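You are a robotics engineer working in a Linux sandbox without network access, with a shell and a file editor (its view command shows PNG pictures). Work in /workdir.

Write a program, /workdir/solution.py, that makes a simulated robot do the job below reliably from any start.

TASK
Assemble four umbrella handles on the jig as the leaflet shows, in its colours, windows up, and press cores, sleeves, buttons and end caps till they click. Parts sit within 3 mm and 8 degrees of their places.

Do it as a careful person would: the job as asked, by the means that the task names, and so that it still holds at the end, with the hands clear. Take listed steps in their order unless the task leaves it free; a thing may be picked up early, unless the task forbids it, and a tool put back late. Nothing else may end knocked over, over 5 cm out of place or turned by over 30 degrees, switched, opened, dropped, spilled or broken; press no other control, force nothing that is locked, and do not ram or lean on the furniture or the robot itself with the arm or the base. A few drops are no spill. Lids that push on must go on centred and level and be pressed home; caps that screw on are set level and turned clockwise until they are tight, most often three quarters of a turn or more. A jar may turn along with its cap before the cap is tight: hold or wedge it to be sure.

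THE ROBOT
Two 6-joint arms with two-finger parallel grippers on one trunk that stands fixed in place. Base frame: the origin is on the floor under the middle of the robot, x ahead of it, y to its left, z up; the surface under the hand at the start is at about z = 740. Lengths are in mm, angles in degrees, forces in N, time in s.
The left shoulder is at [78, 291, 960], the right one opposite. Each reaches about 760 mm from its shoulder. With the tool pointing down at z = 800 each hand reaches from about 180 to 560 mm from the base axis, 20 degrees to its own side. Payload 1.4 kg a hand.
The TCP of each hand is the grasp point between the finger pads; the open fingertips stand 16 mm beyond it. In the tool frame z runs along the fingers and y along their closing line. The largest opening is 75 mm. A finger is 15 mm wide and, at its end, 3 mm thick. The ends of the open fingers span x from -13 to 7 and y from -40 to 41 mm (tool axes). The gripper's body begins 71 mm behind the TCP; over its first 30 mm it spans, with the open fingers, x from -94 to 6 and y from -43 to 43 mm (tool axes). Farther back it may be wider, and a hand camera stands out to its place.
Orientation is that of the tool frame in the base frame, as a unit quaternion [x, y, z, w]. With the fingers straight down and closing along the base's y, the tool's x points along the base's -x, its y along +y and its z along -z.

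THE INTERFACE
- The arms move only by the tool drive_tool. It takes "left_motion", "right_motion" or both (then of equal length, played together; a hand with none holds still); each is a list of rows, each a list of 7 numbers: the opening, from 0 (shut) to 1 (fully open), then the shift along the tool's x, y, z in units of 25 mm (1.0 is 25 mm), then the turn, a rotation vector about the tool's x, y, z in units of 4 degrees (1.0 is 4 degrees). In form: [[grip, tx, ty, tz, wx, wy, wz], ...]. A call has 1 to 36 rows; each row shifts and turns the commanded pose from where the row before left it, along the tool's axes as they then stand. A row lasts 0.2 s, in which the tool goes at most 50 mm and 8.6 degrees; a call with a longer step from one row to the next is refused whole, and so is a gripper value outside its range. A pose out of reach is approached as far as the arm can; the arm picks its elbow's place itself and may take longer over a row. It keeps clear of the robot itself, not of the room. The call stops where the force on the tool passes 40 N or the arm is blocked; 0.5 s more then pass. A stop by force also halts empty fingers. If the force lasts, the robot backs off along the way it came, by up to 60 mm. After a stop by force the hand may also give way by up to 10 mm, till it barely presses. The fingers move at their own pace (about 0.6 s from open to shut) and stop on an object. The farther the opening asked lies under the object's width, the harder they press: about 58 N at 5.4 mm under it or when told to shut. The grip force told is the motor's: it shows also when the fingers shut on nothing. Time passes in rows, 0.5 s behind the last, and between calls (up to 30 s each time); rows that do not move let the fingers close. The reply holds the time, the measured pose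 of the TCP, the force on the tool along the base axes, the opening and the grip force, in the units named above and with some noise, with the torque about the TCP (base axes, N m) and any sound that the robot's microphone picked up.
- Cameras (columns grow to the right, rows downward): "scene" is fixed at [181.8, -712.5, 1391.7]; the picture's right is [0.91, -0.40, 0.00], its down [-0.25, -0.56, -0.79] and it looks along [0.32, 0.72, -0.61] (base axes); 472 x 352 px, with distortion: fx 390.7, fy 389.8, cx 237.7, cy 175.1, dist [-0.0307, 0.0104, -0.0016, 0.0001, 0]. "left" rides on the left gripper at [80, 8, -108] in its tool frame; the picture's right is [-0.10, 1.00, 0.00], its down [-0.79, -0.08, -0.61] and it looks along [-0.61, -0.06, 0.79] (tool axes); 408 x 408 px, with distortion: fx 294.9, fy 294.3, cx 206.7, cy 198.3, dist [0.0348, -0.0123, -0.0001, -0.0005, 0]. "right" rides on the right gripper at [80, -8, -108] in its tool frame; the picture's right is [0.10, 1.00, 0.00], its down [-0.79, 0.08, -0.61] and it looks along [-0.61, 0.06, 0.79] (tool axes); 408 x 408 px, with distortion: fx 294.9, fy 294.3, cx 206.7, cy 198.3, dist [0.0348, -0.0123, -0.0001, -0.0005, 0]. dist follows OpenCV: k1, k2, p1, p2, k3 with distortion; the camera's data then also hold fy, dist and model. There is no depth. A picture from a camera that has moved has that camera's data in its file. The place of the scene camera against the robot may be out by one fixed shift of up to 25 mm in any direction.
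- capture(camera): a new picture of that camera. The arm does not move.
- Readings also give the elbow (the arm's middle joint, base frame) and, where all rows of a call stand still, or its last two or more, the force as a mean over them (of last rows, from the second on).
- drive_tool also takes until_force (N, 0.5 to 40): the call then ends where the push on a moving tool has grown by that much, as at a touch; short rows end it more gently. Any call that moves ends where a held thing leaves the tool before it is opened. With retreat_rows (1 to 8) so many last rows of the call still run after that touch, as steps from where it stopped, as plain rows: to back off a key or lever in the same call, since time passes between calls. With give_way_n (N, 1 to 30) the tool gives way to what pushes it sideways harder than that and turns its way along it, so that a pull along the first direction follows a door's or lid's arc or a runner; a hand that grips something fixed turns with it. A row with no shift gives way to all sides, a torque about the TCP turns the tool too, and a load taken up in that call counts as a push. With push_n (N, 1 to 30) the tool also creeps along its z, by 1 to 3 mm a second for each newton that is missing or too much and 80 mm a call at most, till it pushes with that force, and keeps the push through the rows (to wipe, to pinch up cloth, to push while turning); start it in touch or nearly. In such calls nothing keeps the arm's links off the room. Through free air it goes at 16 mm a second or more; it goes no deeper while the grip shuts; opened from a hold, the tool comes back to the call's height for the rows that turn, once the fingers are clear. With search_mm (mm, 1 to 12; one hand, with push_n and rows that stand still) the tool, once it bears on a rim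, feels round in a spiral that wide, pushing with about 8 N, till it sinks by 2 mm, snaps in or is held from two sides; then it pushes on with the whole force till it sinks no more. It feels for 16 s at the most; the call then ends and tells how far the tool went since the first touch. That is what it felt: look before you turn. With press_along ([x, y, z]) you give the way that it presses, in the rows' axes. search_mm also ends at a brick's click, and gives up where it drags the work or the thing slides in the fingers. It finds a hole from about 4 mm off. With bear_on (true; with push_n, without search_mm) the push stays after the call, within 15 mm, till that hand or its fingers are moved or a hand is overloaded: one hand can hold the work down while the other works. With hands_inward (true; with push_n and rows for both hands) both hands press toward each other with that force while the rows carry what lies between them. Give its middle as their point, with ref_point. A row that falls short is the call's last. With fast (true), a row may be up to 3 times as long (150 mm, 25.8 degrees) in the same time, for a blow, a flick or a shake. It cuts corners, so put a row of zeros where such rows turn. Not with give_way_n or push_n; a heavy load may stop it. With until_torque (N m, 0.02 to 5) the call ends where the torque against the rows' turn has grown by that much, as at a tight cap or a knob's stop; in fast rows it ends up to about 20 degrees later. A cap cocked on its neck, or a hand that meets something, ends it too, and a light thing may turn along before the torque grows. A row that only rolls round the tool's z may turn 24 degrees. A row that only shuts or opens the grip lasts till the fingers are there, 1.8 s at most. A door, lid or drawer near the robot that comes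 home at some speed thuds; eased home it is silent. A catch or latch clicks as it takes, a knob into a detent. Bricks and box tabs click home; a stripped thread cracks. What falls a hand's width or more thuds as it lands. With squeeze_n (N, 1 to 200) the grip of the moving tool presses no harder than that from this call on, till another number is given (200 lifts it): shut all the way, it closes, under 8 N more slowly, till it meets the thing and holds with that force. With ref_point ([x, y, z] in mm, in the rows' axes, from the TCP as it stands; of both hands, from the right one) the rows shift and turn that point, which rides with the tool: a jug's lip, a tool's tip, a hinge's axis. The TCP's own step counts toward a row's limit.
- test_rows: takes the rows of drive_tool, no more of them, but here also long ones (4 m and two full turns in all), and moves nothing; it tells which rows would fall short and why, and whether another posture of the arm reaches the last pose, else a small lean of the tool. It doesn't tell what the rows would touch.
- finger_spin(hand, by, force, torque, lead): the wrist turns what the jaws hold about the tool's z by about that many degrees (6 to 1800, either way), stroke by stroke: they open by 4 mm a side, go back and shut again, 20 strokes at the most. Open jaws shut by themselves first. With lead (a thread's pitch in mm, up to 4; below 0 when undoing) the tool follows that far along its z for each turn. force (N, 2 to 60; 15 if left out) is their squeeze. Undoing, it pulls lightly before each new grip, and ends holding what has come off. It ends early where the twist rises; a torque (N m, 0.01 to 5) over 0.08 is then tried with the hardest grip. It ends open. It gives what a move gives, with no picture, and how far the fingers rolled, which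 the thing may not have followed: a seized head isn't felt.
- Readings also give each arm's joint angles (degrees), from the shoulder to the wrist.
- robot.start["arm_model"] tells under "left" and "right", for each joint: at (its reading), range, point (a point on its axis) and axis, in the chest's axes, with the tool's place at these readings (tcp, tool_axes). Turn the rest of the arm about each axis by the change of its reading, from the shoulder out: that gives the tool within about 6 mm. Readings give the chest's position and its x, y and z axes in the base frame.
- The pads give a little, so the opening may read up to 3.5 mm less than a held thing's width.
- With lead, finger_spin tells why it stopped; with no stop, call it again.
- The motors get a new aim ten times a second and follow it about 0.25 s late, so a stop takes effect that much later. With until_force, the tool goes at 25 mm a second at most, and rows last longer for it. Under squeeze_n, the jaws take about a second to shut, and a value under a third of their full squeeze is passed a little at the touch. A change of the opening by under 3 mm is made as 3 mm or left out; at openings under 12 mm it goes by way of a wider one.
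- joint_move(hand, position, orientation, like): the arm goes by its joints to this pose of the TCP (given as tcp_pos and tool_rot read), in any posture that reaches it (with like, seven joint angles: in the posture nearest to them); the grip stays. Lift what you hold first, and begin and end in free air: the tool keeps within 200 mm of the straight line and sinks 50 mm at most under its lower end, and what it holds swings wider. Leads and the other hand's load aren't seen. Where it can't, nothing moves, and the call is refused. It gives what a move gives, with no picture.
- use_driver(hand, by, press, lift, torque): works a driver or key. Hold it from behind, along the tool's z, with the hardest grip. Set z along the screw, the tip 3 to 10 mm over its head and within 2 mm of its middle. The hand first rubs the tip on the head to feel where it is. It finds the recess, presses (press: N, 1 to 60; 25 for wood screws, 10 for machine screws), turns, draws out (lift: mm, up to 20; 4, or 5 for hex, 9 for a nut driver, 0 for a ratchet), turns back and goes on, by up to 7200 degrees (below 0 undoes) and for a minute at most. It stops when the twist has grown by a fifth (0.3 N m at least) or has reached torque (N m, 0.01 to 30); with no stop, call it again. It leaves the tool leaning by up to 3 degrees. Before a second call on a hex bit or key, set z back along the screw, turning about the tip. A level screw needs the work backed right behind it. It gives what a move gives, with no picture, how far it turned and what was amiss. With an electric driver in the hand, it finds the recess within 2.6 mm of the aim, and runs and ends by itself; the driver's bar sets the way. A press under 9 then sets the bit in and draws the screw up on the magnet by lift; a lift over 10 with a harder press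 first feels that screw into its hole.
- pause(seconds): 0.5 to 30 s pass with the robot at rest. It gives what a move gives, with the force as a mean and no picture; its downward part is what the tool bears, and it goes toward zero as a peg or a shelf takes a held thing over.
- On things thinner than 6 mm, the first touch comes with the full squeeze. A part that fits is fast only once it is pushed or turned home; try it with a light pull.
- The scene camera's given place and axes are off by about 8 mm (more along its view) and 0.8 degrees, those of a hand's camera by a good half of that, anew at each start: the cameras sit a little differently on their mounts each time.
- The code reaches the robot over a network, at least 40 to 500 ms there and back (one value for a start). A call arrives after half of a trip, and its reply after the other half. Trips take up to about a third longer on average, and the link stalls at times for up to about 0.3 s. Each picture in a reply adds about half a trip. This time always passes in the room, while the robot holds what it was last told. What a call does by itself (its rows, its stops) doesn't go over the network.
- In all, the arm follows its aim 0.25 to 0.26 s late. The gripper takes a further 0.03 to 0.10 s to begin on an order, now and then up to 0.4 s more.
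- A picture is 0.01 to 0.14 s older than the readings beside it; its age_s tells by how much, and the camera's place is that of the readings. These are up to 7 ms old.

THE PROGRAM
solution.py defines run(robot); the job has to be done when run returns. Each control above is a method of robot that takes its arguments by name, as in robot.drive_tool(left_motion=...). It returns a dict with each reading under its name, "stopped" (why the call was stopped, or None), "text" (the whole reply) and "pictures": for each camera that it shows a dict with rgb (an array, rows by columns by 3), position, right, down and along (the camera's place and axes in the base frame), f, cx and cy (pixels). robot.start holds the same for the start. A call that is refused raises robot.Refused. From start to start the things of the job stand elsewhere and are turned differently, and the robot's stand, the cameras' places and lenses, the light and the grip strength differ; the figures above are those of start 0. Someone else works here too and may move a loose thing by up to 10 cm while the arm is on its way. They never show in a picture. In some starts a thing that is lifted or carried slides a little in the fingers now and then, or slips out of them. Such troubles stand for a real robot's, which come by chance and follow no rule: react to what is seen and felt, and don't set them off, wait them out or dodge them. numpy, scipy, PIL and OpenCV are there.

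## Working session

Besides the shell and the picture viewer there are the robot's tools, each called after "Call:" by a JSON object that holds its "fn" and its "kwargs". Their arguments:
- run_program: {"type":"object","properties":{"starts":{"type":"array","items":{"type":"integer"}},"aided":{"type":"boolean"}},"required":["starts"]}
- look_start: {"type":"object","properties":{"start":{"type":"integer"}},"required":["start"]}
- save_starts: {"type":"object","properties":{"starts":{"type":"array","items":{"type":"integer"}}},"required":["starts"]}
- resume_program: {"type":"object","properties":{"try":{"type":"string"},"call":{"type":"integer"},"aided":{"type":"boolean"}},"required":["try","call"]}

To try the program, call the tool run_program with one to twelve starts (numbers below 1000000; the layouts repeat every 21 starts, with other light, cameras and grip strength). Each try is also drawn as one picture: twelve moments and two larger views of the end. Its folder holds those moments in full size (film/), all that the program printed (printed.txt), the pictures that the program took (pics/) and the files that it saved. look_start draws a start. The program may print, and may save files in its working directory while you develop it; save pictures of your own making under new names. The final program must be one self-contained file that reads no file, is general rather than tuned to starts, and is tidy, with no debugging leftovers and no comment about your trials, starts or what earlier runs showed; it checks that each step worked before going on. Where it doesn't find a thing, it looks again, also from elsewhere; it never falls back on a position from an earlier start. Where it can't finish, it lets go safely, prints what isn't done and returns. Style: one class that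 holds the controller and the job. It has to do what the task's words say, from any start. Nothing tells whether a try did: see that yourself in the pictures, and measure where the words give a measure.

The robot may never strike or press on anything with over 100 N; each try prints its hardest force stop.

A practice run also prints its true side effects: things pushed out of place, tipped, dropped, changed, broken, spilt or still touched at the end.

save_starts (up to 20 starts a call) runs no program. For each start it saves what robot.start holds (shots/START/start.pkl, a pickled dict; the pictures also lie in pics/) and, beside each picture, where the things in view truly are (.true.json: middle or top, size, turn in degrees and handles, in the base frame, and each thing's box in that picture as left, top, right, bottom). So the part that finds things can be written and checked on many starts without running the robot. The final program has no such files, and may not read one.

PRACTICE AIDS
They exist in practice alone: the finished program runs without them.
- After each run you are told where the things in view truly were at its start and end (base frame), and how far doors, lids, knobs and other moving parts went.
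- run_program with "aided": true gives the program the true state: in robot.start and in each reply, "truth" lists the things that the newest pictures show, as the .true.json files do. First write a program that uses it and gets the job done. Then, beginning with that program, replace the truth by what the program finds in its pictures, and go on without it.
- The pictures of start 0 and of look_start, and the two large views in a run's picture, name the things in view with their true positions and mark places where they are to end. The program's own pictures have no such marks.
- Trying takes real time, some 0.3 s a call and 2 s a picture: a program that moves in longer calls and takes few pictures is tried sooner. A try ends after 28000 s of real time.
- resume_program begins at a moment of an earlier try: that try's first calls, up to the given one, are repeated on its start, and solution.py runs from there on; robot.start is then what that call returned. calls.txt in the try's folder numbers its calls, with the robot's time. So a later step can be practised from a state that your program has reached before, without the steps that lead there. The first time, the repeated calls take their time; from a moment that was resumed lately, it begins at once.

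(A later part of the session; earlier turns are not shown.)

```bash
cd /workdir && cat src/i_job.py && cat dev/ex.py dev/mock.py dev/sv.py; cat tmp/p0.py tmp/p1.py tmp/p2.py
```

```text
    # ------------------------------------------------------------------------------ the job

    def shift_aside(self, thing, slot, direct=None):
        """Puts a thing upright on the bare table, unless taking it straight to the jig is easier; tells whether it did."""
        plan, targets, extra = self.plan_stopover(thing, slot)
        if direct and (plan is None or direct.cost < plan.cost + 4):
            return False
        if plan is None:
            raise RuntimeError('no hand can take the ' + thing.kind.name)
        self.pick(thing, plan, False)
        self.put_down(plan.hand, targets, extra)
        return True

    def recover(self):
        """Puts down what a hand holds, and lifts both hands clear."""
        for hand, arm in self.arms.items():
            if arm.held and (arm.held.slot is not None or self.set_fingers(hand, 0) < 4):
                arm.held.pose, arm.held = frame(None, np.r_[self.tool(hand)[:2, 3], TABLE + 10]), None
            if arm.held:
                slot = min(range(4), key=lambda slot: norm(self.offset(hand, slot)[1]))
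                left, aside = self.offset(hand, slot)
                if left < arm.held.kind.clear and norm(aside) < 15:
                    self.move(hand, [self.aim(hand, slot, arm.held.kind.clear, aside)], .2)
                self.put_down(hand, *self.stopovers(arm.held, slot)[0])
            self.move(hand, [self.above(hand, self.tool(hand))], .4)

    def persist(self, step, tries):
        """Repeats a step till it reports that it is done, recovering after each trouble; tells whether it got done."""
        for _ in range(tries):
            try:
                if step():
                    return True
            except (RuntimeError, self.robot.Refused) as trouble:
                print('Trying again:', trouble)
                for _ in range(3):
                    with suppress(RuntimeError, self.robot.Refused):
                        self.recover()
                        break
                else:
                    raise
        return False

    def find_all(self):
        self.survey()
        for thing in self.loose():
            if thing.score < .6:
                self.inspect(thing)
        return not any(self.wanted(kind, colour) for kind in self.kinds.values() for colour in kind.colours)

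    def clear_jig(self):
        """Moves away the catches and buttons that the handles would cover or screen."""
        for thing in self.loose('catch') + self.loose('button'):
            if self.in_the_way(thing.pose[:3, 3]):
                thing = self.inspect(thing)
                if thing and self.in_the_way(thing.pose[:3, 3]):
                    nearest = np.argmin(np.abs(PEGS - apply(inv(self.jig), thing.pose[:3, 3])[1]))
                    self.shift_aside(thing, nearest if thing.kind.name == 'catch' else BUTTONS.index(thing.colour))
        return not any(self.in_the_way(thing.pose[:3, 3]) for thing in self.loose('catch') + self.loose('button'))

    def fitted(self, kind, slot):
        return any(thing.kind is kind and thing.slot == slot for thing in self.things)

    def fit_part(self, kind, slot):
        """One go at getting a part onto the jig; tells whether it is there."""
        if self.fitted(kind, slot):
            return True
        if not self.loose(kind.name, kind.colours[slot]):
            self.survey()
        target = self.seat(kind, slot, kind.short)[None]

        def effort(thing):
            plan = self.plan(thing, kind.fitting, target)
            return plan.cost if plan else 50 + norm((thing.pose - target[0])[:3, 3])

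        things = self.loose(kind.name, kind.colours[slot])
        thing = self.inspect(min(things, key=effort)) if things else None
        if thing:
            plan = self.plan(thing, kind.fitting, target)
            if plan and plan.cost < 4 or not self.shift_aside(thing, slot, plan):
                self.pick(thing, plan, True)
                self.mount(plan.hand, slot)
        return self.fitted(kind, slot)

    def assemble(self):
        """Does each step of the leaflet for all four handles before the next, and says what is left undone."""
        slots = list(range(4))
        try:
            self.persist(self.find_all, 3)
            for kind in self.kinds.values():
                if kind.name in ('core', 'sleeve'):
                    self.persist(self.clear_jig, 8)
                for slot in slots[:]:
                    if self.persist(partial(self.fit_part, kind, slot), 10):
                        model = plain(kind.shape.solids) if kind.name == 'catch' else kind.shape
                        self.work = combine([(np.eye(4), self.work), (shift(y=PEGS[slot]) @ shift(*kind.seat), model)])
                    else:
                        slots.remove(slot)
            for hand in HANDS:
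                self.persist(lambda: self.park(hand) or True, 2)
        except (RuntimeError, self.robot.Refused) as trouble:
            print('Stopped:', trouble)
        missing = ['%s of handle %d' % (kind.name, slot + 1) for kind in self.kinds.values() for slot in range(4) if not self.fitted(kind, slot)]
        print('Not done: ' + ', '.join(missing) if missing else 'All four handles are assembled.')


def run(robot):
    Assembler(robot).assemble()
import sys;sys.path.insert(0,'/workdir/dev')
from dv import *
S={'left':1,'right':-1}
def polar(h,r,az,z,p,roll=0): return tool_at(h,60+r*np.cos(np.radians(az)),S[h]*(300+r*np.sin(np.radians(az))),z,p,roll*S[h])
def quiet(): sys.stdout=open('out.txt','w',buffering=1)
class Proxy:
    """counts calls, keeps truth"""
    def __init__(s,r): s.r=r; s.n=0; s.start=r.start; s.Refused=r.Refused; s.truth=r.start.get('truth') or []; s.all=list(s.truth)
    def __getattr__(s,k):
        f=getattr(s.r,k)
        def g(**a):
            s.n+=1; r=f(**a)
            if k=='capture' and r.get('truth'):
                s.truth=r['truth']
                for t in s.truth: s.all=[o for o in s.all if not(o['name']==t['name'] and norm(np.subtract(t['centre'],o['centre']))<10)]+[t]
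            if k!='capture':
                tx=r['text']
                ex=[l for l in tx.split('\n') if l and not l.startswith(('time_s','left_','right_','chest','truth','right joints allow','left joints allow','stops so far','head pan'))]
                ks=[k for k in r if not k.startswith(('time_s','left','right','chest','truth','stop','text','pictures','head'))]
                if ex or (ks and ks!=['heard']): print('   [%d] REPLY'%s.n,ex,ks)
            return r
        return g
class X(Assembler):
    def __init__(s,robot):
        quiet(); Assembler.__init__(s,Proxy(robot)); s.last=None; s.npic=0; s.log=[]
    def read(s,r):
        Assembler.read(s,r)
        if hasattr(s,'log'): s.log.append(dict(n=s.robot.n,t=r['time_s'],**{h:(a.command.copy(),a.joints.copy(),a.step_lag.copy(),r[h+'_force']) for h,a in s.arms.items()}))
        return r
    def snap(s,h,name,view=None):
        v=view or s.look(h); a=s.arms[h]
        pickle.dump(dict(pic=v.lens,h=h,gap=a.gap,c=a.command,q=a.joints,truth=s.robot.truth,pose=v.pose,camera=a.camera,jig=s.jig,grip=a.grip,table=a.table,n=s.robot.n),open('cap_%03d_%s.pkl'%(s.npic,name),'wb')); s.npic+=1
        return v
    def save(s,name):
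        d={k:v for k,v in s.__dict__.items() if k not in('robot','reply','last','log','view')}; d['_all']=s.robot.all; d['_n']=s.robot.n
        pickle.dump(d,open('state_%s.pkl'%name,'wb')); pickle.dump(s.log,open('log.pkl','wb')); print('STATE',name,'call',s.robot.n,'t',s.reply['time_s'])
    @classmethod
    def restore(cls,robot,f):
        quiet(); s=cls.__new__(cls); s.last=None; d=load(f); s.robot=Proxy(robot); s.robot.all=d.pop('_all'); s.robot.n=d.pop('_n'); s.__dict__.update(d); s.log=[]; s.reply={'time_s':0}
        K=part_kinds()
        for k in K: s.kinds[k].__dict__.update(K[k].__dict__)
        return s
    def setup(s):
        for h in HANDS: s.take_command(h,inverse(h,around(h,270,0,980))[0])
        V={h:[] for h in HANDS}; pickle.dump(s.robot.start,open('start.pkl','wb'))
        for k,(r,az,z,p,roll) in enumerate([(230,-28,930,-12,0),(230,15,930,-12,0),(230,50,930,-12,0),(370,38,940,0,0),(470,26,950,18,0),(470,4,950,18,0),(370,8,940,0,0),(370,-22,940,0,0),(470,-18,950,18,0),(435,-20,885,0,90),(330,0,930,0,0)]):
            s.drive({h:[(inverse(h,around(h,r,az,z,p)@turn('z',roll*S[h]))[0],1)] for h in HANDS},1)
            for h in HANDS: V[h].append(s.snap(h,'survey'))
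        s.drive({h:[(inverse(h,polar(h,260,25,950,0))[0],1)] for h in HANDS},1)
        for h in HANDS:
            s.calibrate_camera(h,V[h][:7]); s.balance_colours(h,V[h]); ok=False
            for x,y,z,p,yaw in [(400,-10,900,-10,None),(470,-40,850,20,None),(450,50,860,25,0),(380,20,840,25,0),(500,20,900,20,None)]:
                if h=='left': y=140-y
                if s.angles(h,tool_at(h,x,y,z,p,yaw=yaw))[1]<0: continue
                s.travel(h,tool_at(h,x,y,z,p,yaw=yaw)); v=s.snap(h,'jig')
                r=s.sight_jig(v) if ok else s.find_jig(v); ok|=r
                if not r: print(h,'JIG FAILED',ok)
            s.park(h)
    def settle(s,h,*a,**k):
        n=s.robot.n; r=Assembler.settle(s,h,*a,**k); print('   settle %.2f in %d'%(r,s.robot.n-n)); return r
    def press(s,h,d):
        p=s.tool(h)[:3,3]; r=Assembler.press(s,h,d); print('   press',r,'at',s.force,'of %.1f'%norm(s.strongest(h,s.arms[h].joints,d,0)),s.tool(h)[:3,3]-p); return r
    def off(s,h):
        o=s.offset(h,s.slot); a=s.arms[h]; return '%.1f (%.1f %.1f) r%s'%(o[0],*o[1],np.round(untwist(inv(s.jig)@s.tool(h)@a.grip)[3:],1))
    def slide(s,h,slot,goal):
        o=s.off(h); r=Assembler.slide(s,h,slot,goal); print('   slide',o,'->',s.off(h)); return r
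    def nudge(s,h,*a): Assembler.nudge(s,h,*a); print('   nudge',a[1:],s.off(h) if s.arms[h].held else '')
    def true_things(s,n):
        import json
        T=[]
        for t in sum([json.load(open(f))['things'] for f in glob.glob(f'/workdir/shots/{n%21}/pics/*.true.json')],[])+s.robot.all:
            if 'holder' not in t['name'] and not any(t['name']==o['name'] and norm(np.subtract(t['centre'],o['centre']))<5 for o in T): T.append(t)
        caps=np.array(sorted([t['centre'] for t in T if t['name']=='end cap'],key=lambda c:c[1])); J=s.jig[:3,3]; off=np.array([J[0]-round((J[0]-20)/50)*50-20,J[1]-round((J[1]-20)/50)*50-20,0])
        for t in T:
            k=t['name'].split()[-1]; yaw=t['yaw']+(180 if k in('core','sleeve') else 0)
            if k=='cap':
                if len(caps)<2: continue
                d=caps[-1]-caps[0]; yaw=np.degrees(np.arctan2(-d[0],d[1]))
            P=shift(*t['centre']+off)@turn('z',yaw)@shift(-5*(k=='core'))
            if k in('catch','button') and t['tilt'] not in(0,180): continue
            s.things.append(Record(kind=s.kinds[k],colour=t['name'].split()[0],pose=P,doubt=spread([5,5,2],[1,1,3]),slot=None))
    def look(s,h):
        s.view=Assembler.look(s,h); return s.view
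    def keep(s,name,**k):
        v=s.view; a=s.arms[v.hand]; s.npic+=1
        pickle.dump(dict(pic=v.lens,h=v.hand,gap=a.gap,truth=s.robot.truth,pose=v.pose,camera=a.camera,jig=s.jig,grip=a.grip,table=a.table,n=s.robot.n,**k),open('cap_%03d_%s.pkl'%(s.npic,name),'wb'))
    def locate(s,th,v):
        P=th.pose; q=Assembler.locate(s,th,v); print('   locate %s Q %.2f'%(th.kind.name,q),untwist(inv(P)@th.pose)); s.keep('loc_'+th.kind.name,thing=th.pose); return q
    def check_grip(s,v):
        a=s.arms[v.hand]; P=a.first_grip; q=Assembler.check_grip(s,v); print('   grip gap %.1f Q %.2f'%(a.gap,q),untwist(inv(P)@a.grip),'' if P is a.first_grip else 'SLID'); s.keep('grip_'+a.held.kind.name); return q
    def sight_jig(s,v,b=None):
        P=inv(v.pose)@s.jig; s.last=None; r=Assembler.sight_jig(s,v,b); print('   jig',r,'Q %.2f'%(s.last.quality if s.last else 0),untwist(inv(P)@inv(v.pose)@s.jig)); return r
    def near_truth(s,name,p):
        T=[t for t in s.robot.truth if t['name'].endswith(name) and norm(t['centre']-p)<45]
        return [(t['centre'],t['yaw'],t['tilt']) for t in T]
    def rel(s,h,T=None): return untwist(inv(s.jig if T is None else T)@s.tool(h)@s.arms[h].grip)
    def tr(s,name):
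        p=s.jig[:3,3]; return [(t['centre'],t['yaw'],t['tilt']) for t in s.robot.truth if t['name'].endswith(name) and abs(t['centre'][0]-p[0]+50)<90 and abs(t['centre'][1]-p[1])<170]
import sys,os;sys.path.insert(0,'/workdir/dev')
from dv import *
import json,runpy
class Mock:
    class Refused(Exception): pass
    def __init__(s,n=0):
        s.start=load(f'/workdir/shots/{n}/start.pkl'); s.t=0
        s.start['truth']=sum([json.load(open(f))['things'] for f in glob.glob(f'/workdir/shots/{n}/pics/*.true.json')],[])
        s.l={h:np.delete(s.start[h+'_joint angles'],2) for h in HANDS}; s.c={h:s.l[h].copy() for h in HANDS}; s.g={h:75. for h in HANDS}
        s.m={h:inv(forward(h,s.l[h])[0])@campose(s.start['pictures'][h]) for h in HANDS}
    def q(s,h): return (s.l[h]+FLEX*s.c[h])/(1+FLEX)
    def rep(s):
        s.t+=.6; r=dict(stopped=None,text='',time_s=s.t)
        for h in HANDS:
            r.update({h+'_joint angles':np.insert(s.q(h),2,0).round(1).tolist(),h+'_tcp_pos':forward(h,s.q(h))[0][:3,3].round(1).tolist(),h+'_finger_gap':s.g[h],h+'_force':[0,0,0],h+'_grasp_force':0})
        return r
    def aim(s,h,T):
        q,m=inverse(h,T)
        if m<-9: print('MOCK out of reach',h,q)
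        s.c[h]=q; F=FRICTION*(1+FLEX); s.l[h]=np.clip(s.l[h],q-F[0],q-F[1])
    def drive_tool(s,**k):
        for h in HANDS:
            R=k.get(h+'_motion')
            if R is None: continue
            assert 1<=len(R)<=36; json.dumps(k)
            for r in R:
                assert norm(r[1:4])<=2 and norm(r[4:])<=2.15 and 0<=r[0]<=1,r
                s.aim(h,forward(h,s.c[h])[0]@twist(np.array(r[1:])*[25,25,25,4,4,4])); s.g[h]=r[0]*75 or 32; s.t+=.2
        return s.rep()
    def joint_move(s,hand,position,orientation): s.aim(hand,frame(Rotation.from_quat(orientation).as_matrix(),position)); return s.rep()
    def pause(s,seconds): return s.rep()
    def capture(s,camera):
        p=dict(s.start['pictures'][camera])
        if camera!='scene':
            T=forward(camera,s.q(camera))[0]@s.m[camera]; p.update(position=T[:3,3],right=T[:3,0],down=T[:3,1],along=T[:3,2])
        return dict(stopped=None,text='',pictures={camera:p},truth=s.start['truth'])
if __name__=='__main__':
    os.makedirs('/workdir/tmp/mock',exist_ok=True); os.chdir('/workdir/tmp/mock'); m=Mock(int(sys.argv[1]) if len(sys.argv)>1 else 0)
    runpy.run_path('/workdir/solution.py')['run'](m); import resource; print("mock time",m.t,"MB",resource.getrusage(0).ru_maxrss//1024)
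import sys;sys.path.insert(0,'/workdir/dev')
from dv import *
import json
SETS={0:'020',1:'020',3:'020',5:'020',8:'020',10:'020',11:'020',13:'020',14:'020',2:'021',4:'021',6:'021',16:'021',18:'021',7:'011',9:'011',12:'011',15:'011',17:'011',19:'011'}
class Fake:
    def __init__(s,start): s.start=start
    def capture(s,camera): return dict(pictures={camera:s.d['pic']})
def truth(s,D=()):
    T=[]
    for t in sum([json.load(open(f))['things'] for f in glob.glob(f'/workdir/shots/{s%21}/pics/*.true.json')],[])+sum([d['truth'] or [] for d in D],[]):
        if not any(t['name']==o['name'] and norm(np.subtract(t['centre'],o['centre']))<5 for o in T): T.append(t)
    return T
def survey(s,run=None,cls=None):
    run=run or SETS[s]; R=f'/workdir/runs/{run}_start{s}/'
    D=[dict(load(f),f=f) for f in sorted(glob.glob(R+'cap*')) if 'survey' in f or 'jig' in f]
    A=(cls or Assembler)(Fake(load(R+'start.pkl')))
    if run=='011':
        e,dd,cams=load('/workdir/dev/est011.pkl')[s]
        for h in HANDS: A.arms[h].table=cams[h]
    else:
        st=load(R+'state_setup.pkl'); e,dd=st['errors'],st['doubt']
        for h in HANDS: A.arms[h].camera=st['arms'][h].camera; A.arms[h].table=st['arms'][h].table
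    A.errors,A.doubt=e,dd; V=[]
    for d in D:
        A.robot.d=d; a=A.arms[d['h']]; a.command=d['c']; a.gap=d['gap']; v=A.look(d['h']); v.f=d['f']; V.append(v)
    if run=='011':
        for h in HANDS: A.calibrate_camera(h,[v for v in V if v.hand==h][:6]); A.balance_colours(h,[v for v in V if v.hand==h])
    return A,V,truth(s,D)
def mosaic(A,V,x0=170,x1=780,y0=-620,y1=680,step=2.,z=745):
    X,Y=np.meshgrid(np.arange(x1,x0,-step),np.arange(y1,y0,-step),indexing='ij'); G=np.stack([X,Y,0*X+z],-1)
    out=np.zeros(X.shape+(3,)); best=np.zeros(X.shape)
    for v in V:
        P=apply(inv(v.pose),G); u=project(v.lens,P); hand=cover(v,[apply(inv(A.arms[v.hand].camera),q) for q in finger_shape(v.gap).solids],3)
        ok=(P[...,2]>50)&(u>0).all(-1)&(u<407).all(-1)&(sample(hand.astype(np.uint8),u,0)==0)&(norm(P[...,:2],axis=-1)<1.1*P[...,2])
        w=ok*(v.pose[2,3]-z)/norm(P,axis=-1)**2; m=w>best; best[m]=w[m]; out[m]=sample(v.rgb,u)[m]
    return np.ascontiguousarray(np.clip(out[...,::-1]*1.15,0,255).astype(np.uint8))
def stock(s):
    A=Assembler.__new__(Assembler); vars(A).update(load(f'/workdir/tmp/stock{s}.pkl')); K=part_kinds()
    for k in K: vars(A.kinds[k]).update(vars(K[k]))
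    return A
from v1 import *
from sv import *
for s in map(int,sys.argv[1:]):
    A,V,T=survey(s); A.take_stock(V); A.robot=A.reply=A.last=None
    # true poses for the small parts
    for t in T:
        k=t['name'].split()[-1]
        if k in('catch','button') and t['tilt'] in(0,180):
            L=A.loose(k,t['name'].split()[0]); th=min(L,key=lambda th:norm(th.pose[:3,3]-t['centre'])); d=A.jig[:3,3]; off=np.array([d[0]-round((d[0]-20)/50)*50-20,d[1]-round((d[1]-20)/50)*50-20,0]) if s!=7 else 0
            if norm(th.pose[:3,3]-t['centre'])<25 or k=='button': th.pose=shift(*(np.r_[t['centre'][:2],t['foot_top_z'][0]]+off))@turn('z',t['yaw'])@th.kind.rests[0]
    pickle.dump({k:v for k,v in vars(A).items()},open(f'tmp/stock{s}.pkl','wb'))
from v1 import *
from sv import *
def tilt(P): return np.degrees(np.arccos(abs(P[2,2])))
def desc(p): return '-' if p is None else '%s%.1f'%(p.hand[0],p.cost)
for s in map(int,sys.argv[1:]):
    A=stock(s); t0=time.time(); out=[]
    def stage(th,slot,direct=None):
        p,tg,ex=A.plan_stopover(th,slot)
        if direct and (p is None or direct.cost<p.cost+4): return ''
        rough=p and np.abs(p.grasp[:3,1]).max()<.999 and not th.kind.round
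        out.append('<%s%s%s:%s%s>'%(th.colour[:3],th.kind.name[0].upper(),'@%d,%d,t%d'%(*th.pose[:2,3],tilt(th.pose)) if not p or p.cost>8 else '',desc(p),'R' if rough else ''))
        if p:
            T=tg[np.argmin(A.awkwardness(p.hand,tg@p.grasp)+ex)]
            th.pose=shift(*T[:2,3],TABLE)@turn('z',np.degrees(np.arctan2(T[1,0],T[0,0])))@th.kind.rests[0] if tilt(T)<30 else T
        return 'ok' if p else ''
    for th in A.loose('catch')+A.loose('button'):
        if A.in_the_way(th.pose[:3,3]): stage(th,np.argmin(np.abs(PEGS-apply(inv(A.jig),th.pose[:3,3])[1])) if th.kind.name=='catch' else BUTTONS.index(th.colour))
    for kind in A.kinds.values():
        out.append('|')
        for slot in range(4):
            tg=A.seat(kind,slot,kind.short)[None]; L=A.loose(kind.name,kind.colours[slot])
            if not L: out.append('NONE'); continue
            P=[A.plan(th,kind.fitting,tg) for th in L]; k=np.argmin([p.cost if p else 50+norm((th.pose-tg[0])[:3,3]) for p,th in zip(P,L)]); th,p=L[k],P[k]
            for _ in range(3):
                if not(p and p.cost<4) and stage(th,slot,p): p=A.plan(th,kind.fitting,tg)
                else: break
            if not p or p.cost>3: out.append(desc(p).replace('-','FAIL'))
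            th.slot=slot; A.work=combine([(np.eye(4),A.work),(shift(y=PEGS[slot])@shift(*kind.seat),kind.shape)])
    print(s,' '.join(out),'%.0fs'%(time.time()-t0),flush=True)
from v1 import *
from sv import *
for s,k,p in [(7,'core',(274,-145)),(10,'catch',(550,-3)),(15,'button',(505,212)),(4,'button',(506,-65))]:
    A=stock(s); th=min(A.loose(k),key=lambda t:norm(t.pose[:2,3]-p)); K=th.kind; sc=A.surroundings(th)
    print(s,k,untwist(inv(A.jig)@th.pose).round(1),untwist(th.pose).round(1))
    t0=time.time(); G=K.grasps if K.round else grasp_set(rough_grasps(K.shape,th.pose),[np.eye(4)]); print('  grasps',len(G.costs),'%.1fs'%(time.time()-t0))
    for h in HANDS:
        P=th.pose@G.poses; c=A.awkwardness(h,P); u=np.flatnonzero(np.isfinite(c))
        if not len(u): continue
        pts=hand_points(G.widths[u]+8)@np.swapaxes(P[u,:3,:3],1,2)+P[u,None,:3,3]
        g=distance(pts+np.multiply.outer((0,11,24),A.way_up(h,P[u])[:,None]),sc)-np.minimum(.05*(16-SKIN[:,2]),5); w=g.min((0,2))
        for i in np.argsort(-w)[:3]:
            lv,pt=np.unravel_index(g[:,i].argmin(),g[:,i].shape); print('  ',h,len(u),'worst %.1f'%w[i],'level',lv,SKIN[pt].round(),'jig',apply(inv(A.jig),pts[i,pt]).round(),'rot',untwist(P[u[i]]@DOWN)[3:].round(),'cost %.1f+%.1f'%(G.costs[u[i]],c[u[i]]))
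```

```bash
cd /workdir && cat src/b_vision.py
```

```text
# ---------------------------------------------------------------------------------- shapes
# A shape holds sample points of its edges (place, direction, radius, weight; a radius makes the
# point an outline of a round face) and the convex solids that it hides things with.


def line(start, end, step=2.5, weight=1., radius=0.):
    start, end = np.array(start, float), np.array(end, float)
    length = norm(end - start)
    count = max(1, int(length / step + .5))
    trim = min(.7, length / 4)
    along = trim + (np.arange(count)[:, None] + .5) / count * (length - 2 * trim)
    rest = np.tile(np.r_[(end - start) / length, radius, weight], (count, 1))
    return np.c_[start + along * (end - start) / length, rest]


def path(corners, **options):
    return np.vstack([line(a, b, **options) for a, b in zip(corners, corners[1:])])


def rectangle(x0, x1, y0, y1, z, **options):
    return path([(x0, y0, z), (x1, y0, z), (x1, y1, z), (x0, y1, z), (x0, y0, z)], **options)


def arc(x, radius, y=0., z=0., start=0., end=360., count=36, weight=1.):
    """Points of a circle round a line along x; angles count from z toward y."""
    angle = np.radians(start + (np.arange(count) + .5) / count * (end - start))
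    sin, cos, one = np.sin(angle), np.cos(angle), np.ones(count)
    return np.c_[x * one, y + radius * sin, z + radius * cos, 0 * one, cos, -sin, 0 * one, weight * one]


def flanks(start, end, radius, **options):
    return np.vstack([line(start, end, radius=side * radius, **options) for side in (-1, 1)])


def block(x0, x1, y0, y1, z0, z1):
    return np.array(list(product((x0, x1), (y0, y1), (z0, z1))), float)


def block_edges(x0, x1, y0, y1, z0, z1, **options):
    posts = [line((x, y, z0), (x, y, z1), **options) for x in (x0, x1) for y in (y0, y1)]
    return np.vstack(posts + [rectangle(x0, x1, y0, y1, z, **options) for z in (z0, z1)])


def drum(x0, x1, radius, y=0.):
    return np.vstack([arc(x, radius, y, count=16)[:, :3] for x in (x0, x1)])


def shape(edges, solids):
    planes = np.tile([0., 0, 0, -99], (len(solids), 20, 1))
    for row, solid in zip(planes, solids):
        faces = np.unique(np.round(ConvexHull(solid).equations, 3) + 0., axis=0)
        row[:len(faces)] = faces
    return Record(edges=np.vstack(edges), planes=planes, solids=solids)


def plain(solids):
    return shape([np.zeros((0, 8))], solids)


def combine(placed):
    """One shape from (pose, shape) pairs."""
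    edges = [np.c_[apply(pose, s.edges[:, :3]), s.edges[:, 3:6] @ pose[:3, :3].T, s.edges[:, 6:]]
             for pose, s in placed]
    solids = [apply(pose, solid) for pose, s in placed for solid in s.solids]
    return Record(edges=np.vstack(edges), planes=np.vstack([s.planes @ inv(pose) for pose, s in placed]), solids=solids,
                  bounds=np.array([(solid.min(0), solid.max(0)) for solid in solids]))


def distance(points, scene):
    """How far points are from the table and from a scene's solids."""
    flat = points.reshape(-1, 3).astype(np.float32)
    gaps = flat[:, 2] - TABLE
    close = (scene.bounds[:, 0] < flat.max(0) + 15).all(1) & (scene.bounds[:, 1] > flat.min(0) - 15).all(1)
    for planes, (low, high) in zip(scene.planes[close].astype(np.float32), scene.bounds[close]):
        near = ((flat > low - 15) & (flat < high + 15)).all(1)
        gaps[near] = np.minimum(gaps[near], (flat[near] @ planes[:, :3].T + planes[:, 3]).max(1))
    return gaps.reshape(points.shape[:-1])


# ---------------------------------------------------------------------------------- pictures


def project(lens, points):
    depth = np.maximum(points[..., 2], 1.)
    x, y = points[..., 0] / depth, points[..., 1] / depth
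    k1, k2, p1, p2 = lens['dist'][:4]
    r2 = np.minimum(x * x + y * y, 2.)
    gain = 1 + r2 * (k1 + r2 * k2)
    return np.stack([lens['cx'] + lens['f'] * (x * gain + 2 * p1 * x * y + p2 * (r2 + 2 * x * x)),
                     lens['cy'] + lens['fy'] * (y * gain + 2 * p2 * x * y + p1 * (r2 + 2 * y * y))], -1)


def rays(lens, pixels):
    matrix = np.array([[lens['f'], 0, lens['cx']], [0, lens['fy'], lens['cy']], [0, 0, 1]])
    flat = cv2.undistortPoints(np.array(pixels, float).reshape(-1, 1, 2), matrix, np.array(lens['dist'], float))
    return np.c_[flat[:, 0], np.ones(len(flat))]


def sample(image, pixels, method=cv2.INTER_LINEAR):
    return cv2.remap(image, pixels.astype(np.float32), None, method, borderMode=cv2.BORDER_REPLICATE)


def prepare(picture, table):
    """A picture in which the table is mid grey; `table` is its tone as the camera gives it.

    A tone holds the logarithms of green, of red over green and of green over blue.
    """
    rgb = picture['rgb'].astype(np.float32)
    rgb *= 170 / max(np.percentile(rgb[::4, ::4, 1], 85), 30)
    logs = np.log(cv2.GaussianBlur(rgb, (0, 0), .7) + 10)
    tone = cv2.transform(logs, np.float32([[0, 1, 0], [1, -1, 0], [0, 1, -1]])) - np.float32(table)
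    rgb *= np.exp(np.float32([-1.07 * table[1], 0, 1.07 * table[2]]))
    return Record(lens=picture, rgb=np.uint16(rgb + .5), tone=tone, blockers=np.zeros((0, 20, 4)))


def sharpen(view, light=1., colour=1.):
    """The view ready for edge work, with these weights on brightness and on colour."""
    mix = np.float32([[.3, .5, .2], [1.1, -1.1, 0], [.5, .5, -1]]) * np.float32([[light], [colour], [colour]])
    image = cv2.GaussianBlur(cv2.transform(np.float32(view.rgb), mix), (0, 0), .6)
    dx, dy = (cv2.Sobel(image, -1, *order, scale=.125) for order in ((1, 0), (0, 1)))
    xx, xy, yy = (cv2.transform(a, np.ones((1, 3), np.float32)) for a in (dx * dx, dx * dy, dy * dy))
    size = np.sqrt(xx + yy)
    gain = 1 / ((size + 1e-3) * (size + 4))
    fine = cv2.resize(image, None, fx=2, fy=2, interpolation=cv2.INTER_CUBIC)
    return Record(**{**vars(view), 'fine': fine, 'slant': cv2.merge([(xx - yy) * gain, 2 * xy * gain])})


def hidden(points, planes, margin):
    """Which points the solids hide from the camera; both are in the camera's frame."""
    slope = (points @ planes[..., :3].reshape(-1, 3).T).reshape(len(points), *planes.shape[:2]).astype(np.float32)
    cross = (margin - planes[..., 3]).astype(np.float32) / np.where(np.abs(slope) < 1e-6, np.float32(1e-6), slope)
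    enter = np.where(slope < -1e-6, cross, 0).max(2)
    leave = np.where(slope >= -1e-6, cross, 1).min(2)
    return (np.maximum(enter, 0) < np.minimum(leave, 1)).any(1)


def visible(view, pose, model, blockers=None):
    """The model's edge points that the camera can see, with their numbers."""
    edges = model.edges.copy()
    sight = edges[:, :3] - inv(pose)[:3, 3]
    sight -= edges[:, 3:6] * (sight * edges[:, 3:6]).sum(1, keepdims=True)
    lean = np.clip(edges[:, 6:7] / norm(sight, axis=1, keepdims=True), -1, 1)
    edges[:, :3] += edges[:, 6:7] * (np.sqrt(1 - lean ** 2) * unit(np.cross(edges[:, 3:6], sight)) - lean * unit(sight))
    points = apply(pose, edges[:, :3])
    pixels = project(view.lens, points)
    seen = (points[:, 2] > 20) & (pixels > 3).all(1) & (pixels < np.array(view.rgb.shape[1::-1]) - 4).all(1)
    for planes, margin in ((view.blockers, 1.2), (blockers, .6), (model.planes @ inv(pose), -.25)):
        if planes is not None and len(planes) and seen.any():
            seen[seen] = ~hidden(points[seen], planes, margin)
    return edges[seen], np.flatnonzero(seen)


def outline(view, pose, edges):
    """The pixels of edge points, their normals, and how far a twist of the pose moves them."""
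    points = apply(pose, edges[:, :3])
    pixels = project(view.lens, points)
    tangent = unit(project(view.lens, points + .2 * edges[:, 3:6] @ pose[:3, :3].T) - pixels)
    normal = np.c_[-tangent[:, 1], tangent[:, 0]]
    depth = points[:, 2:]
    pull = np.c_[normal, -(normal * points[:, :2]).sum(1, keepdims=True) / depth] @ pose[:3, :3]
    pull *= view.lens['f'] / depth
    return pixels, normal, np.c_[pull, np.radians(np.cross(edges[:, :3], pull))]


def match(view, pixels, normal, width):
    """The offset of the likeliest picture edge along each normal, and how distinct it is."""
    steps = np.arange(-2.5 * width - 1.5, 2.5 * width + 1.6, .5)
    places = 2 * (pixels[:, None] + steps[:, None] * normal[:, None]) + .5
    tangent = normal[:, None, ::-1] * [1, -1]
    profile = sum(sample(view.fine, places + side * tangent) for side in (-2.4, 0, 2.4)) / 3
    strength = norm(profile[:, 2:] - profile[:, :-2], axis=2)
    before, middle, after = strength[:, :-2], strength[:, 1:-1], strength[:, 2:]
    score = (middle >= before) * (middle > after) * (middle > 1.8) * np.sqrt(middle)
    score = score * np.exp(-.5 * (steps[2:-2] / width) ** 2)
    best = np.arange(len(pixels)), score.argmax(1)
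    a, b, c = before[best], middle[best], after[best]
    offset = steps[2:-2][best[1]] + .25 * (a - c) / np.minimum(a - 2 * b + c, -1e-6)
    found = score[best] > 0
    return np.where(found, offset, 0), found * b * b / (b * b + 20)


def best_slide(view, pixels, normal, weight, reach):
    """The shift in the picture, up to `reach` pixels, that lays the points best on its edges."""
    steps = np.linspace(-reach, reach, 2 * int(reach / 1.3) + 3)
    slides = np.stack(np.meshgrid(steps, steps), -1).reshape(-1, 2)
    keep = slice(None, None, 1 + len(pixels) // 150)
    slant = sample(view.slant, pixels[keep, None] + slides)
    nx, ny = normal[keep, :1], normal[keep, 1:]
    score = weight[keep] @ np.maximum(slant[..., 0] * (nx * nx - ny * ny) + slant[..., 1] * 2 * nx * ny, 0)
    return slides[np.argmax(score * np.exp(-.15 * (slides ** 2).sum(1) / reach ** 2))]


def fit(view, model, guess, covariance, blockers=None, reach=0., widths=(3, 2, 1.4, 1, 1), start=None):
    """Fits a model's edges to a picture.  Poses are in the camera's frame.

    Gives the pose, the information that the picture adds on it, the share of the edges that
    agree with the picture, and their number.
    """
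    prior, pose = inv(covariance), guess if start is None else start
    for index, width in enumerate(widths):
        if index in (0, 2, len(widths) - 1):
            edges = visible(view, pose, model, blockers)[0]
        if len(edges) < 8:
            return Record(pose=guess, information=np.zeros((6, 6)), quality=0., support=0.)
        pixels, normal, jacobian = outline(view, pose, edges)
        slide = best_slide(view, pixels, normal, edges[:, 7], reach) if reach and not index else np.zeros(2)
        offset, distinct = match(view, pixels + slide, normal, width)
        error, residual, pull = offset + normal @ slide, offset, untwist(inv(pose) @ guess)
        for _ in range(3):
            weight = edges[:, 7] * distinct / (1 + (2 * residual / width) ** 2) / (.7 * width) ** 2
            information = jacobian.T @ (jacobian * weight[:, None])
            step = np.linalg.solve(information + prior, jacobian.T @ (weight * error) + prior @ pull)
            residual = error - jacobian @ step
        pose = pose @ twist(step)
    slant = sample(view.slant, (pixels + (error - residual)[:, None] * normal)[None])[0]
    aligned = (slant[:, 0] * (normal[:, 0] ** 2 - normal[:, 1] ** 2) + 2 * slant[:, 1] * normal.prod(1)) / (norm(slant, axis=1) + .1)
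    support = float(edges[:, 7] @ (distinct * np.clip(aligned / .7, 0, 1) * np.exp(-.5 * (residual / .7) ** 2)))
    return Record(pose=pose, information=information, quality=support / edges[:, 7].sum(), support=support)


def pin(view, guess, covariance, points, pixels):
    """The likeliest pose near the guess that puts these points of a model on these pixels."""
    pose, prior = guess, inv(covariance)
    for _ in range(3):
        now = project(view.lens, apply(pose, points))
        jacobian = np.stack([(project(view.lens, apply(pose @ twist(step), points)) - now).ravel() / .01
                             for step in .01 * np.eye(6)], 1)
        pull = jacobian.T @ (pixels - now).ravel() + prior @ untwist(inv(pose) @ guess)
        pose = pose @ twist(np.linalg.solve(jacobian.T @ jacobian + prior, pull))
    return pose


def cover(view, solids, grow=0):
    """The mask of the pixels that convex solids cover; their corners are in the camera's frame."""
    mask = np.zeros(view.rgb.shape[:2], np.uint8)
    for solid in solids:
        if solid[:, 2].min() > 5:
            cv2.fillConvexPoly(mask, cv2.convexHull(np.round(8 * project(view.lens, solid)).astype(np.int32)), 1, shift=3)
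    return cv2.dilate(mask, np.ones((2 * grow + 1,) * 2, np.uint8)) > 0


def on_level(view, pixels, height):
    """Where the rays of these pixels meet a level plane; rays that don't are carried far off."""
    directions = rays(view.lens, pixels) @ view.pose[:3, :3].T
    return view.pose[:3, 3] + directions * (height - view.pose[2, 3]) / np.minimum(directions[:, 2:], -.02)


def in_sight(view, places):
    """The pixels of places, and which of them are in the picture and clear of the hand."""
    points = apply(inv(view.pose), places)
    pixels = project(view.lens, points)
    inside = (norm(points[..., :2], axis=-1) < 1.1 * points[..., 2]) & ((pixels > 1) & (pixels < len(view.rgb) - 2)).all(-1)
    columns, rows = np.moveaxis(np.clip(pixels + .5, 0, len(view.rgb) - 1).astype(int), -1, 0)
    return pixels, inside & view.free[rows, columns]


def painted(tone, colour):
    """Which pixels show a colour; their tone is taken against the table's."""
    light, red, yellow = np.moveaxis(tone, -1, 0)
    return {'red': lambda: (red > .55) & (yellow < .3) & (light < -.45),
            'yellow': lambda: (yellow > .55) & (red < .3) & (light > -.9),
            'blue': lambda: (yellow < -.42) & (red < -.12),
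            'pink': lambda: (red > .16) & (red < .6) & (yellow < -.13) & (light > -.9),
            'teal': lambda: (red < -.36) & (yellow > -.42),
            'black': lambda: (light < -.62) & (np.abs(red + .05) < .13) & (yellow < -.02) & (yellow > -.38),
            'white': lambda: (light > -.9) & (np.abs(red + .05) < .09) & (yellow < -.06) & (yellow > -.38),
            'beige': lambda: (yellow > .09) & (yellow < .55) & (red > .02) & (red < .03 + .55 * yellow) & (light > -.9),
            'wood': lambda: (red > .085) & (red < .35) & (yellow > .02) & (yellow < .5),
            'table': lambda: (light > -.6) & (np.abs(red) < .06) & (yellow > -.06) & (yellow < .1)}[colour]()


def patches(view, colour):
    """The mask of a colour off the hand.  The pale colours have to stand out from what is round them."""
    tone = view.tone
    if colour in ('white', 'beige'):
        coarse = cv2.medianBlur(np.clip(128 + tone[::4, ::4] * (90, 300, 300), 0, 255).astype(np.uint8), 17)
        ground = (cv2.resize(coarse, view.free.shape) - 128.) / (90, 300, 300)
        if colour == 'beige':
            return painted(tone - np.clip(ground[..., 2:], 0, .075) * (0, .5, 1), colour) & view.free
        mask = painted(tone, colour) & ((ground[..., 2] - tone[..., 2] > .07) | (np.abs(ground[..., 0] - tone[..., 0]) > .1))
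        return (cv2.morphologyEx(mask.astype(np.uint8), cv2.MORPH_CLOSE, np.ones((3, 3))) > 0) & view.free
    return painted(tone, colour) & view.free


def coloured(view, pose, solids, colour):
    """The share of what can be seen of solids that shows a colour; their pose is in the camera's frame."""
    mask = cover(view, [apply(pose, solid) for solid in solids]) & view.free
    return (painted(view.tone[mask], colour).sum() + .5) / (mask.sum() + 1)


def blobs(view, mask, height, smallest, largest):
    """The patches of a mask whose area across the view, in mm2, is within bounds if they lie at this height."""
    labels, stats, centres = cv2.connectedComponentsWithStats(mask.astype(np.uint8), connectivity=4)[1:]
    places = on_level(view, centres, height)
    offsets = apply(inv(view.pose), places)
    areas = stats[:, 4] * offsets[:, 2] ** 3 / norm(offsets, axis=1) / view.lens['f'] ** 2
    found = []
    for index in np.flatnonzero((areas > smallest) & (areas < largest) & (stats[:, 4] > 15) & (norm(offsets, axis=1) < 520)):
        size = int(2.2 * stats[index, 2:4].max()) + 10
        corner = (centres[index] - size / 2).astype(int)
        window = np.stack(np.meshgrid(*(corner[:, None] + np.arange(size))), -1).astype(np.float32)
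        own, free, rgb = (cv2.remap(image.astype(np.float32), window, None, cv2.INTER_NEAREST)
                          for image in (labels == index, view.free, view.rgb))
        wider = cv2.dilate(own, np.ones((3, 3)))
        inner, outer = (norm(rgb - cv2.blur(rgb * part[..., None], (7, 7)) / (cv2.blur(part, (7, 7))[..., None] + 1e-6), axis=2)
                        for part in (own, 1 - wider))
        found.append(Record(view=view, pixel=centres[index], place=places[index], range=offsets[index, 2] + 150 * (wider > free).any(),
                            corner=corner, own=(own + wider * (inner < outer)) > 0, free=free > 0))
    return found


def overlap(blob, pose, solids, rounds=0):
    """How well solids cover a patch after so many shifts toward it, and their pose then (in the camera's frame)."""
    lens, ends = blob.view.lens, np.cumsum([len(solid) for solid in solids])[:-1]
    corners, slide = project(lens, apply(pose, np.vstack(solids))) - blob.corner, np.zeros(2)
    for left in range(rounds, -1, -1):
        mask = np.zeros(blob.own.shape, np.uint8)
        for solid in np.split(np.round(8 * (corners + slide)).astype(np.int32), ends):
            cv2.fillConvexPoly(mask, cv2.convexHull(solid), 1, shift=3)
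        mask &= blob.free
        moments = cv2.moments(mask, True)
        if left and moments['m00']:
            slide += blob.pixel - blob.corner - np.array([moments['m10'], moments['m01']]) / moments['m00']
    return (mask & blob.own).sum() / (mask | blob.own).sum(), shift(*slide * pose[2, 3] / lens['f']) @ pose


def upright_doubt(pose, shifts, turns):
    """The covariance of a pose's twist, from standard deviations along the base's axes."""
    back = adjoint(frame(pose[:3, :3].T))
    return back @ spread(shifts, turns) @ back.T


def identify(kind, sightings, floor, rests):
    """The pose of a part that best explains its patches in some views, and how well it does."""
    def usual(pose):
        return .03 * pose[2, 2] + .05 * kind.round * (pose[0, 0] > 0)

    guesses, views = [], [sharpen(blob.view, *kind.contrast) for blob in sightings]
    for rest, yaw in product(rests, range(-180, 180, 15)):
        place = on_level(views[0], sightings[0].pixel, floor + apply(rest, kind.middle)[2])[0]
        pose = shift(*place[:2], floor) @ turn('z', yaw) @ rest
        laid = [overlap(blob, inv(blob.view.pose) @ pose, kind.patch, 2) for blob in sightings]
        score = np.mean([share for share, _ in laid]) + usual(pose)
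        guesses.append((score, pose, [start for _, start in laid]))
    results = []
    for _, pose, starts in sorted(guesses, key=lambda guess: -guess[0])[:6]:
        doubt, scores = upright_doubt(pose, (6, 6, 2), (2, 2, 10)), []
        for blob, view, start in zip(sightings[::-1], views[::-1], starts[::-1]):
            guess = frame(view.pose[:3, :3].T @ pose[:3, :3], start[:3, 3])
            result = fit(view, kind.shape, guess, doubt, widths=(2.5, 2, 1.4, 1, 1))
            scores.append(.7 * overlap(blob, result.pose, kind.patch)[0] + .4 * result.quality)
            pose = view.pose @ result.pose
        results.append((np.mean(scores) + usual(pose), pose))
    return max(results, key=lambda result: result[0])
```

```bash
cd /workdir && df -h . | tail -1; du -sh runs; ls runs/021_start2 | head -30; ls runs/021_start2/pics | head -8; ls runs/021_start2/pics | wc -l; head -5 runs/021_start2/calls.txt; cat dev/dv.py tmp/v1.py dev/sum.sh; cat solution.py | head -20
```

```text
/dev/vda        252G  3.7G   78G   5% /
1.8G	runs
calls.txt
cap_000_survey.pkl
cap_001_survey.pkl
cap_002_survey.pkl
cap_003_survey.pkl
cap_004_survey.pkl
cap_005_survey.pkl
cap_006_survey.pkl
cap_007_survey.pkl
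cap_008_survey.pkl
cap_009_survey.pkl
cap_010_survey.pkl
cap_011_survey.pkl
cap_012_survey.pkl
cap_013_survey.pkl
cap_014_survey.pkl
cap_015_survey.pkl
cap_016_survey.pkl
cap_017_survey.pkl
cap_018_survey.pkl
cap_019_survey.pkl
cap_020_survey.pkl
cap_021_survey.pkl
cap_022_jig.pkl
cap_023_jig.pkl
cap_024_jig.pkl
cap_025_jig.pkl
cap_026_jig.pkl
cap_027_jig.pkl
cap_028_jig.pkl
000_left.json
000_left.png
000_right.json
000_right.png
000_scene.json
000_scene.png
004_left.json
004_left.png
178
1 1.3 s joint_move
2 2.7 s joint_move
3 4.5 s drive_tool
4 5.0 s capture
5 5.5 s capture
import os; os.environ["OPENBLAS_NUM_THREADS"]="1"
import sys,pickle,glob,inspect,time
from prog import *
cv2.setNumThreads(1)
np.set_printoptions(precision=2,suppress=True,linewidth=200)
def load(f): return pickle.load(open(f,'rb'))
def campose(p): return frame(Rotation.from_matrix(np.c_[p['right'],p['down'],p['along']]).as_matrix(),p['position'])
NOM={'right':twist([80.37,-8.28,-107.76,-30.58,-27.75,81.13]),'left':twist([78.79,7.66,-107.94,-28.45,-31.37,91.8])}
def draw(v,items,s=2,gamma=True,crop=None,size=None):
    im=v.lens['rgb'][:,:,::-1]
    if gamma: im=(255*(im/255.)**.6).astype(np.uint8)
    im=cv2.resize(np.ascontiguousarray(im),None,fx=s,fy=s,interpolation=cv2.INTER_CUBIC)
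    for it in items:
        T,m=it[:2]; col=it[2] if len(it)>2 else (0,255,0)
        e=visible(v,T,m,it[3] if len(it)>3 else None)[0]
        for u in project(v.lens,apply(T,e[:,:3])): cv2.circle(im,tuple(np.round(((u+.5)*s-.5)*16).astype(int)),11,col,-1,cv2.LINE_AA,4)
    if size:
        c=project(v.lens,items[0][0][:3,3]) if crop is None else np.array(crop)
        im=cv2.getRectSubPix(im,(size,size),tuple(map(float,c*s)))
    return np.ascontiguousarray(im[::-1,::-1])
def grid(ims,cols):
    H=max(i.shape[0] for i in ims);W=max(i.shape[1] for i in ims);o=np.zeros((H*((len(ims)+cols-1)//cols),W*cols,3),np.uint8)
    for k,i in enumerate(ims): o[k//cols*H:k//cols*H+i.shape[0],k%cols*W:k%cols*W+i.shape[1]]=i
    return o
def label(im,t): cv2.putText(im,t,(3,13),0,.45,(0,0,0),3); cv2.putText(im,t,(3,13),0,.45,(0,255,255),1); return im
def shapefit(items,build,fixed=(),widths=(2,1.5,1,1,1),sd=1.,par=None):
    """items: dict(v,T,T0,cov,[blk]); optimises poses T and the keyword parameters of build"""
    p0={k:v.default for k,v in inspect.signature(build).parameters.items()}; p0.update(par or {}); par=dict(p0); names=[k for k in par if k not in fixed]; N=len(names)
    for w in widths:
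        m=build(**par); ms=[build(**{**par,k:par[k]+1e-3}) for k in names]
        H=np.eye(N)/sd**2; g=np.array([p0[k]-par[k] for k in names])/sd**2; back=[]; allr=[]
        for d in items:
            v,T=d['v'],d['T']; e,ix=visible(v,T,m,d.get('blk'))
            if len(e)<8: continue
            u,n,Jp=outline(v,T,e); r,q=match(v,u,n,w); Js=[]
            for m2 in ms:
                if len(m2.edges)!=len(m.edges): Js.append(0*r); continue
                de=(m2.edges-m.edges)[ix]/1e-3; dirn=(e[:,:3]-m.edges[ix,:3])/np.where(e[:,6:7]==0,1,e[:,6:7])
                Js.append((Jp[:,:3]*(de[:,:3]+dirn*de[:,6:7])).sum(1))
            Js=np.stack(Js,1); ww=e[:,7]*q/(1+(2*r/w)**2)/(.7*w)**2; I=inv(d['cov'])
            A=Jp.T@(Jp*ww[:,None])+I; B=Jp.T@(Js*ww[:,None]); b=Jp.T@(ww*r)+I@untwist(inv(T)@d['T0'])
            H+=Js.T@(Js*ww[:,None])-B.T@inv(A)@B; g+=Js.T@(ww*r)-B.T@inv(A)@b; back.append((d,A,B,b)); allr.append(np.c_[ix,r,q])
            d['Q']=e[:,7]@(q*np.exp(-.5*(r/.8)**2))/e[:,7].sum()
        s=np.linalg.solve(H,g)
        for k,x in zip(names,s): par[k]+=x
        for d,A,B,b in back: d['T']=d['T']@twist(np.linalg.solve(A,b-B@s))
    print(', '.join('%s=%.2f'%(k,par[k]) for k in par)); print('  sd',np.sqrt(np.diag(inv(H)))); print('  Q',np.percentile([d.get('Q',0) for d in items],[0,10,50,90]))
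    return par,np.vstack(allr)
import sys;sys.path.insert(0,'/workdir/dev')
from dv import *
def view(f):
    d=load(f); v=prepare(d['pic'],d['table']); v.pose=d['pose']; v.blockers=finger_shape(d['gap']).planes@d['camera']; return d,v
if __name__=='__main__':
    out,s,cols,size=sys.argv[1],float(sys.argv[2]),int(sys.argv[3]),int(sys.argv[4]); ims=[]
    for pat in sys.argv[5:]:
        for f in sorted(glob.glob(pat)):
            d,v=view(f); c=project(v.lens,apply(inv(d['camera']),(0,0,12)))
            ims.append(label(draw(v,[],s,crop=c,size=size),f.split('/')[1][4:]+' '+f.split('/')[-1][4:-4]))
    cv2.imwrite(out,grid(ims,cols))
#!/bin/bash
# dev/sum.sh run pattern starts...
r=$1; pat=$2; shift; shift
for s in "$@"; do echo "#### $s"; grep -E "$pat" /workdir/runs/${r}_start$s/out.txt | sed -e 's/np.float64//; s/array//; s/   slide //; s/  */ /g' | cut -c1-130; done
import sys;sys.path.insert(0,'/workdir/dev')
from ex import *
import traceback
def one(s,name,slot):
    kind=s.kinds[name]; T=np.array([s.seat(kind,slot,kind.short)]); s.slot=slot
    while True:
        P=[(s.plan(th,T,final=True),th) for th in s.things if th.kind is kind and th.slot is None]; P=[p for p in P if p[0]]
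        if not P: print('NO PLAN',name,slot); return False
        plan,th=min(P,key=lambda p:p[0].cost+(norm(p[1].pose[:2,3]-s.jig[:2,3])>110)); h=plan.hand; a=s.arms[h]
        print('==',name,slot,h,'cost %.1f'%plan.cost,untwist(plan.grasp@DOWN),th.pose[:3,3],'call',s.robot.n)
        s.park('left' if h=='right' else 'right')
        s.pick(th,plan); p=s.seat(kind,slot)[:3,3]; tr=lambda:s.near_truth(name,p)
        if abs(a.gap-plan.width+1.2)<2: break
        print('MISSED',a.gap); a.held=None; s.things=[t for t in s.things if t is not th]
    s.travel(h,shift(z=12)@s.aim(h,slot,kind.clear)); s.sight(h)
    if kind.round: s.move(h,[s.aim(h,slot,kind.clear)],.3)
    s.move(h,[s.aim(h,slot,kind.entry+9)],.25); s.sight(h); s.save('%s%d'%(name,slot))
    c=s.clicks; aside=s.enter(h,slot); print('  entered',aside); left=s.advance(h,slot,aside); ok=True
    if name!='catch': ok=s.clicks>c or s.press(h,s.axes(kind))
    s.look(h); s.keep('in_'+name); print('  in',ok,s.off(h),tr())
```

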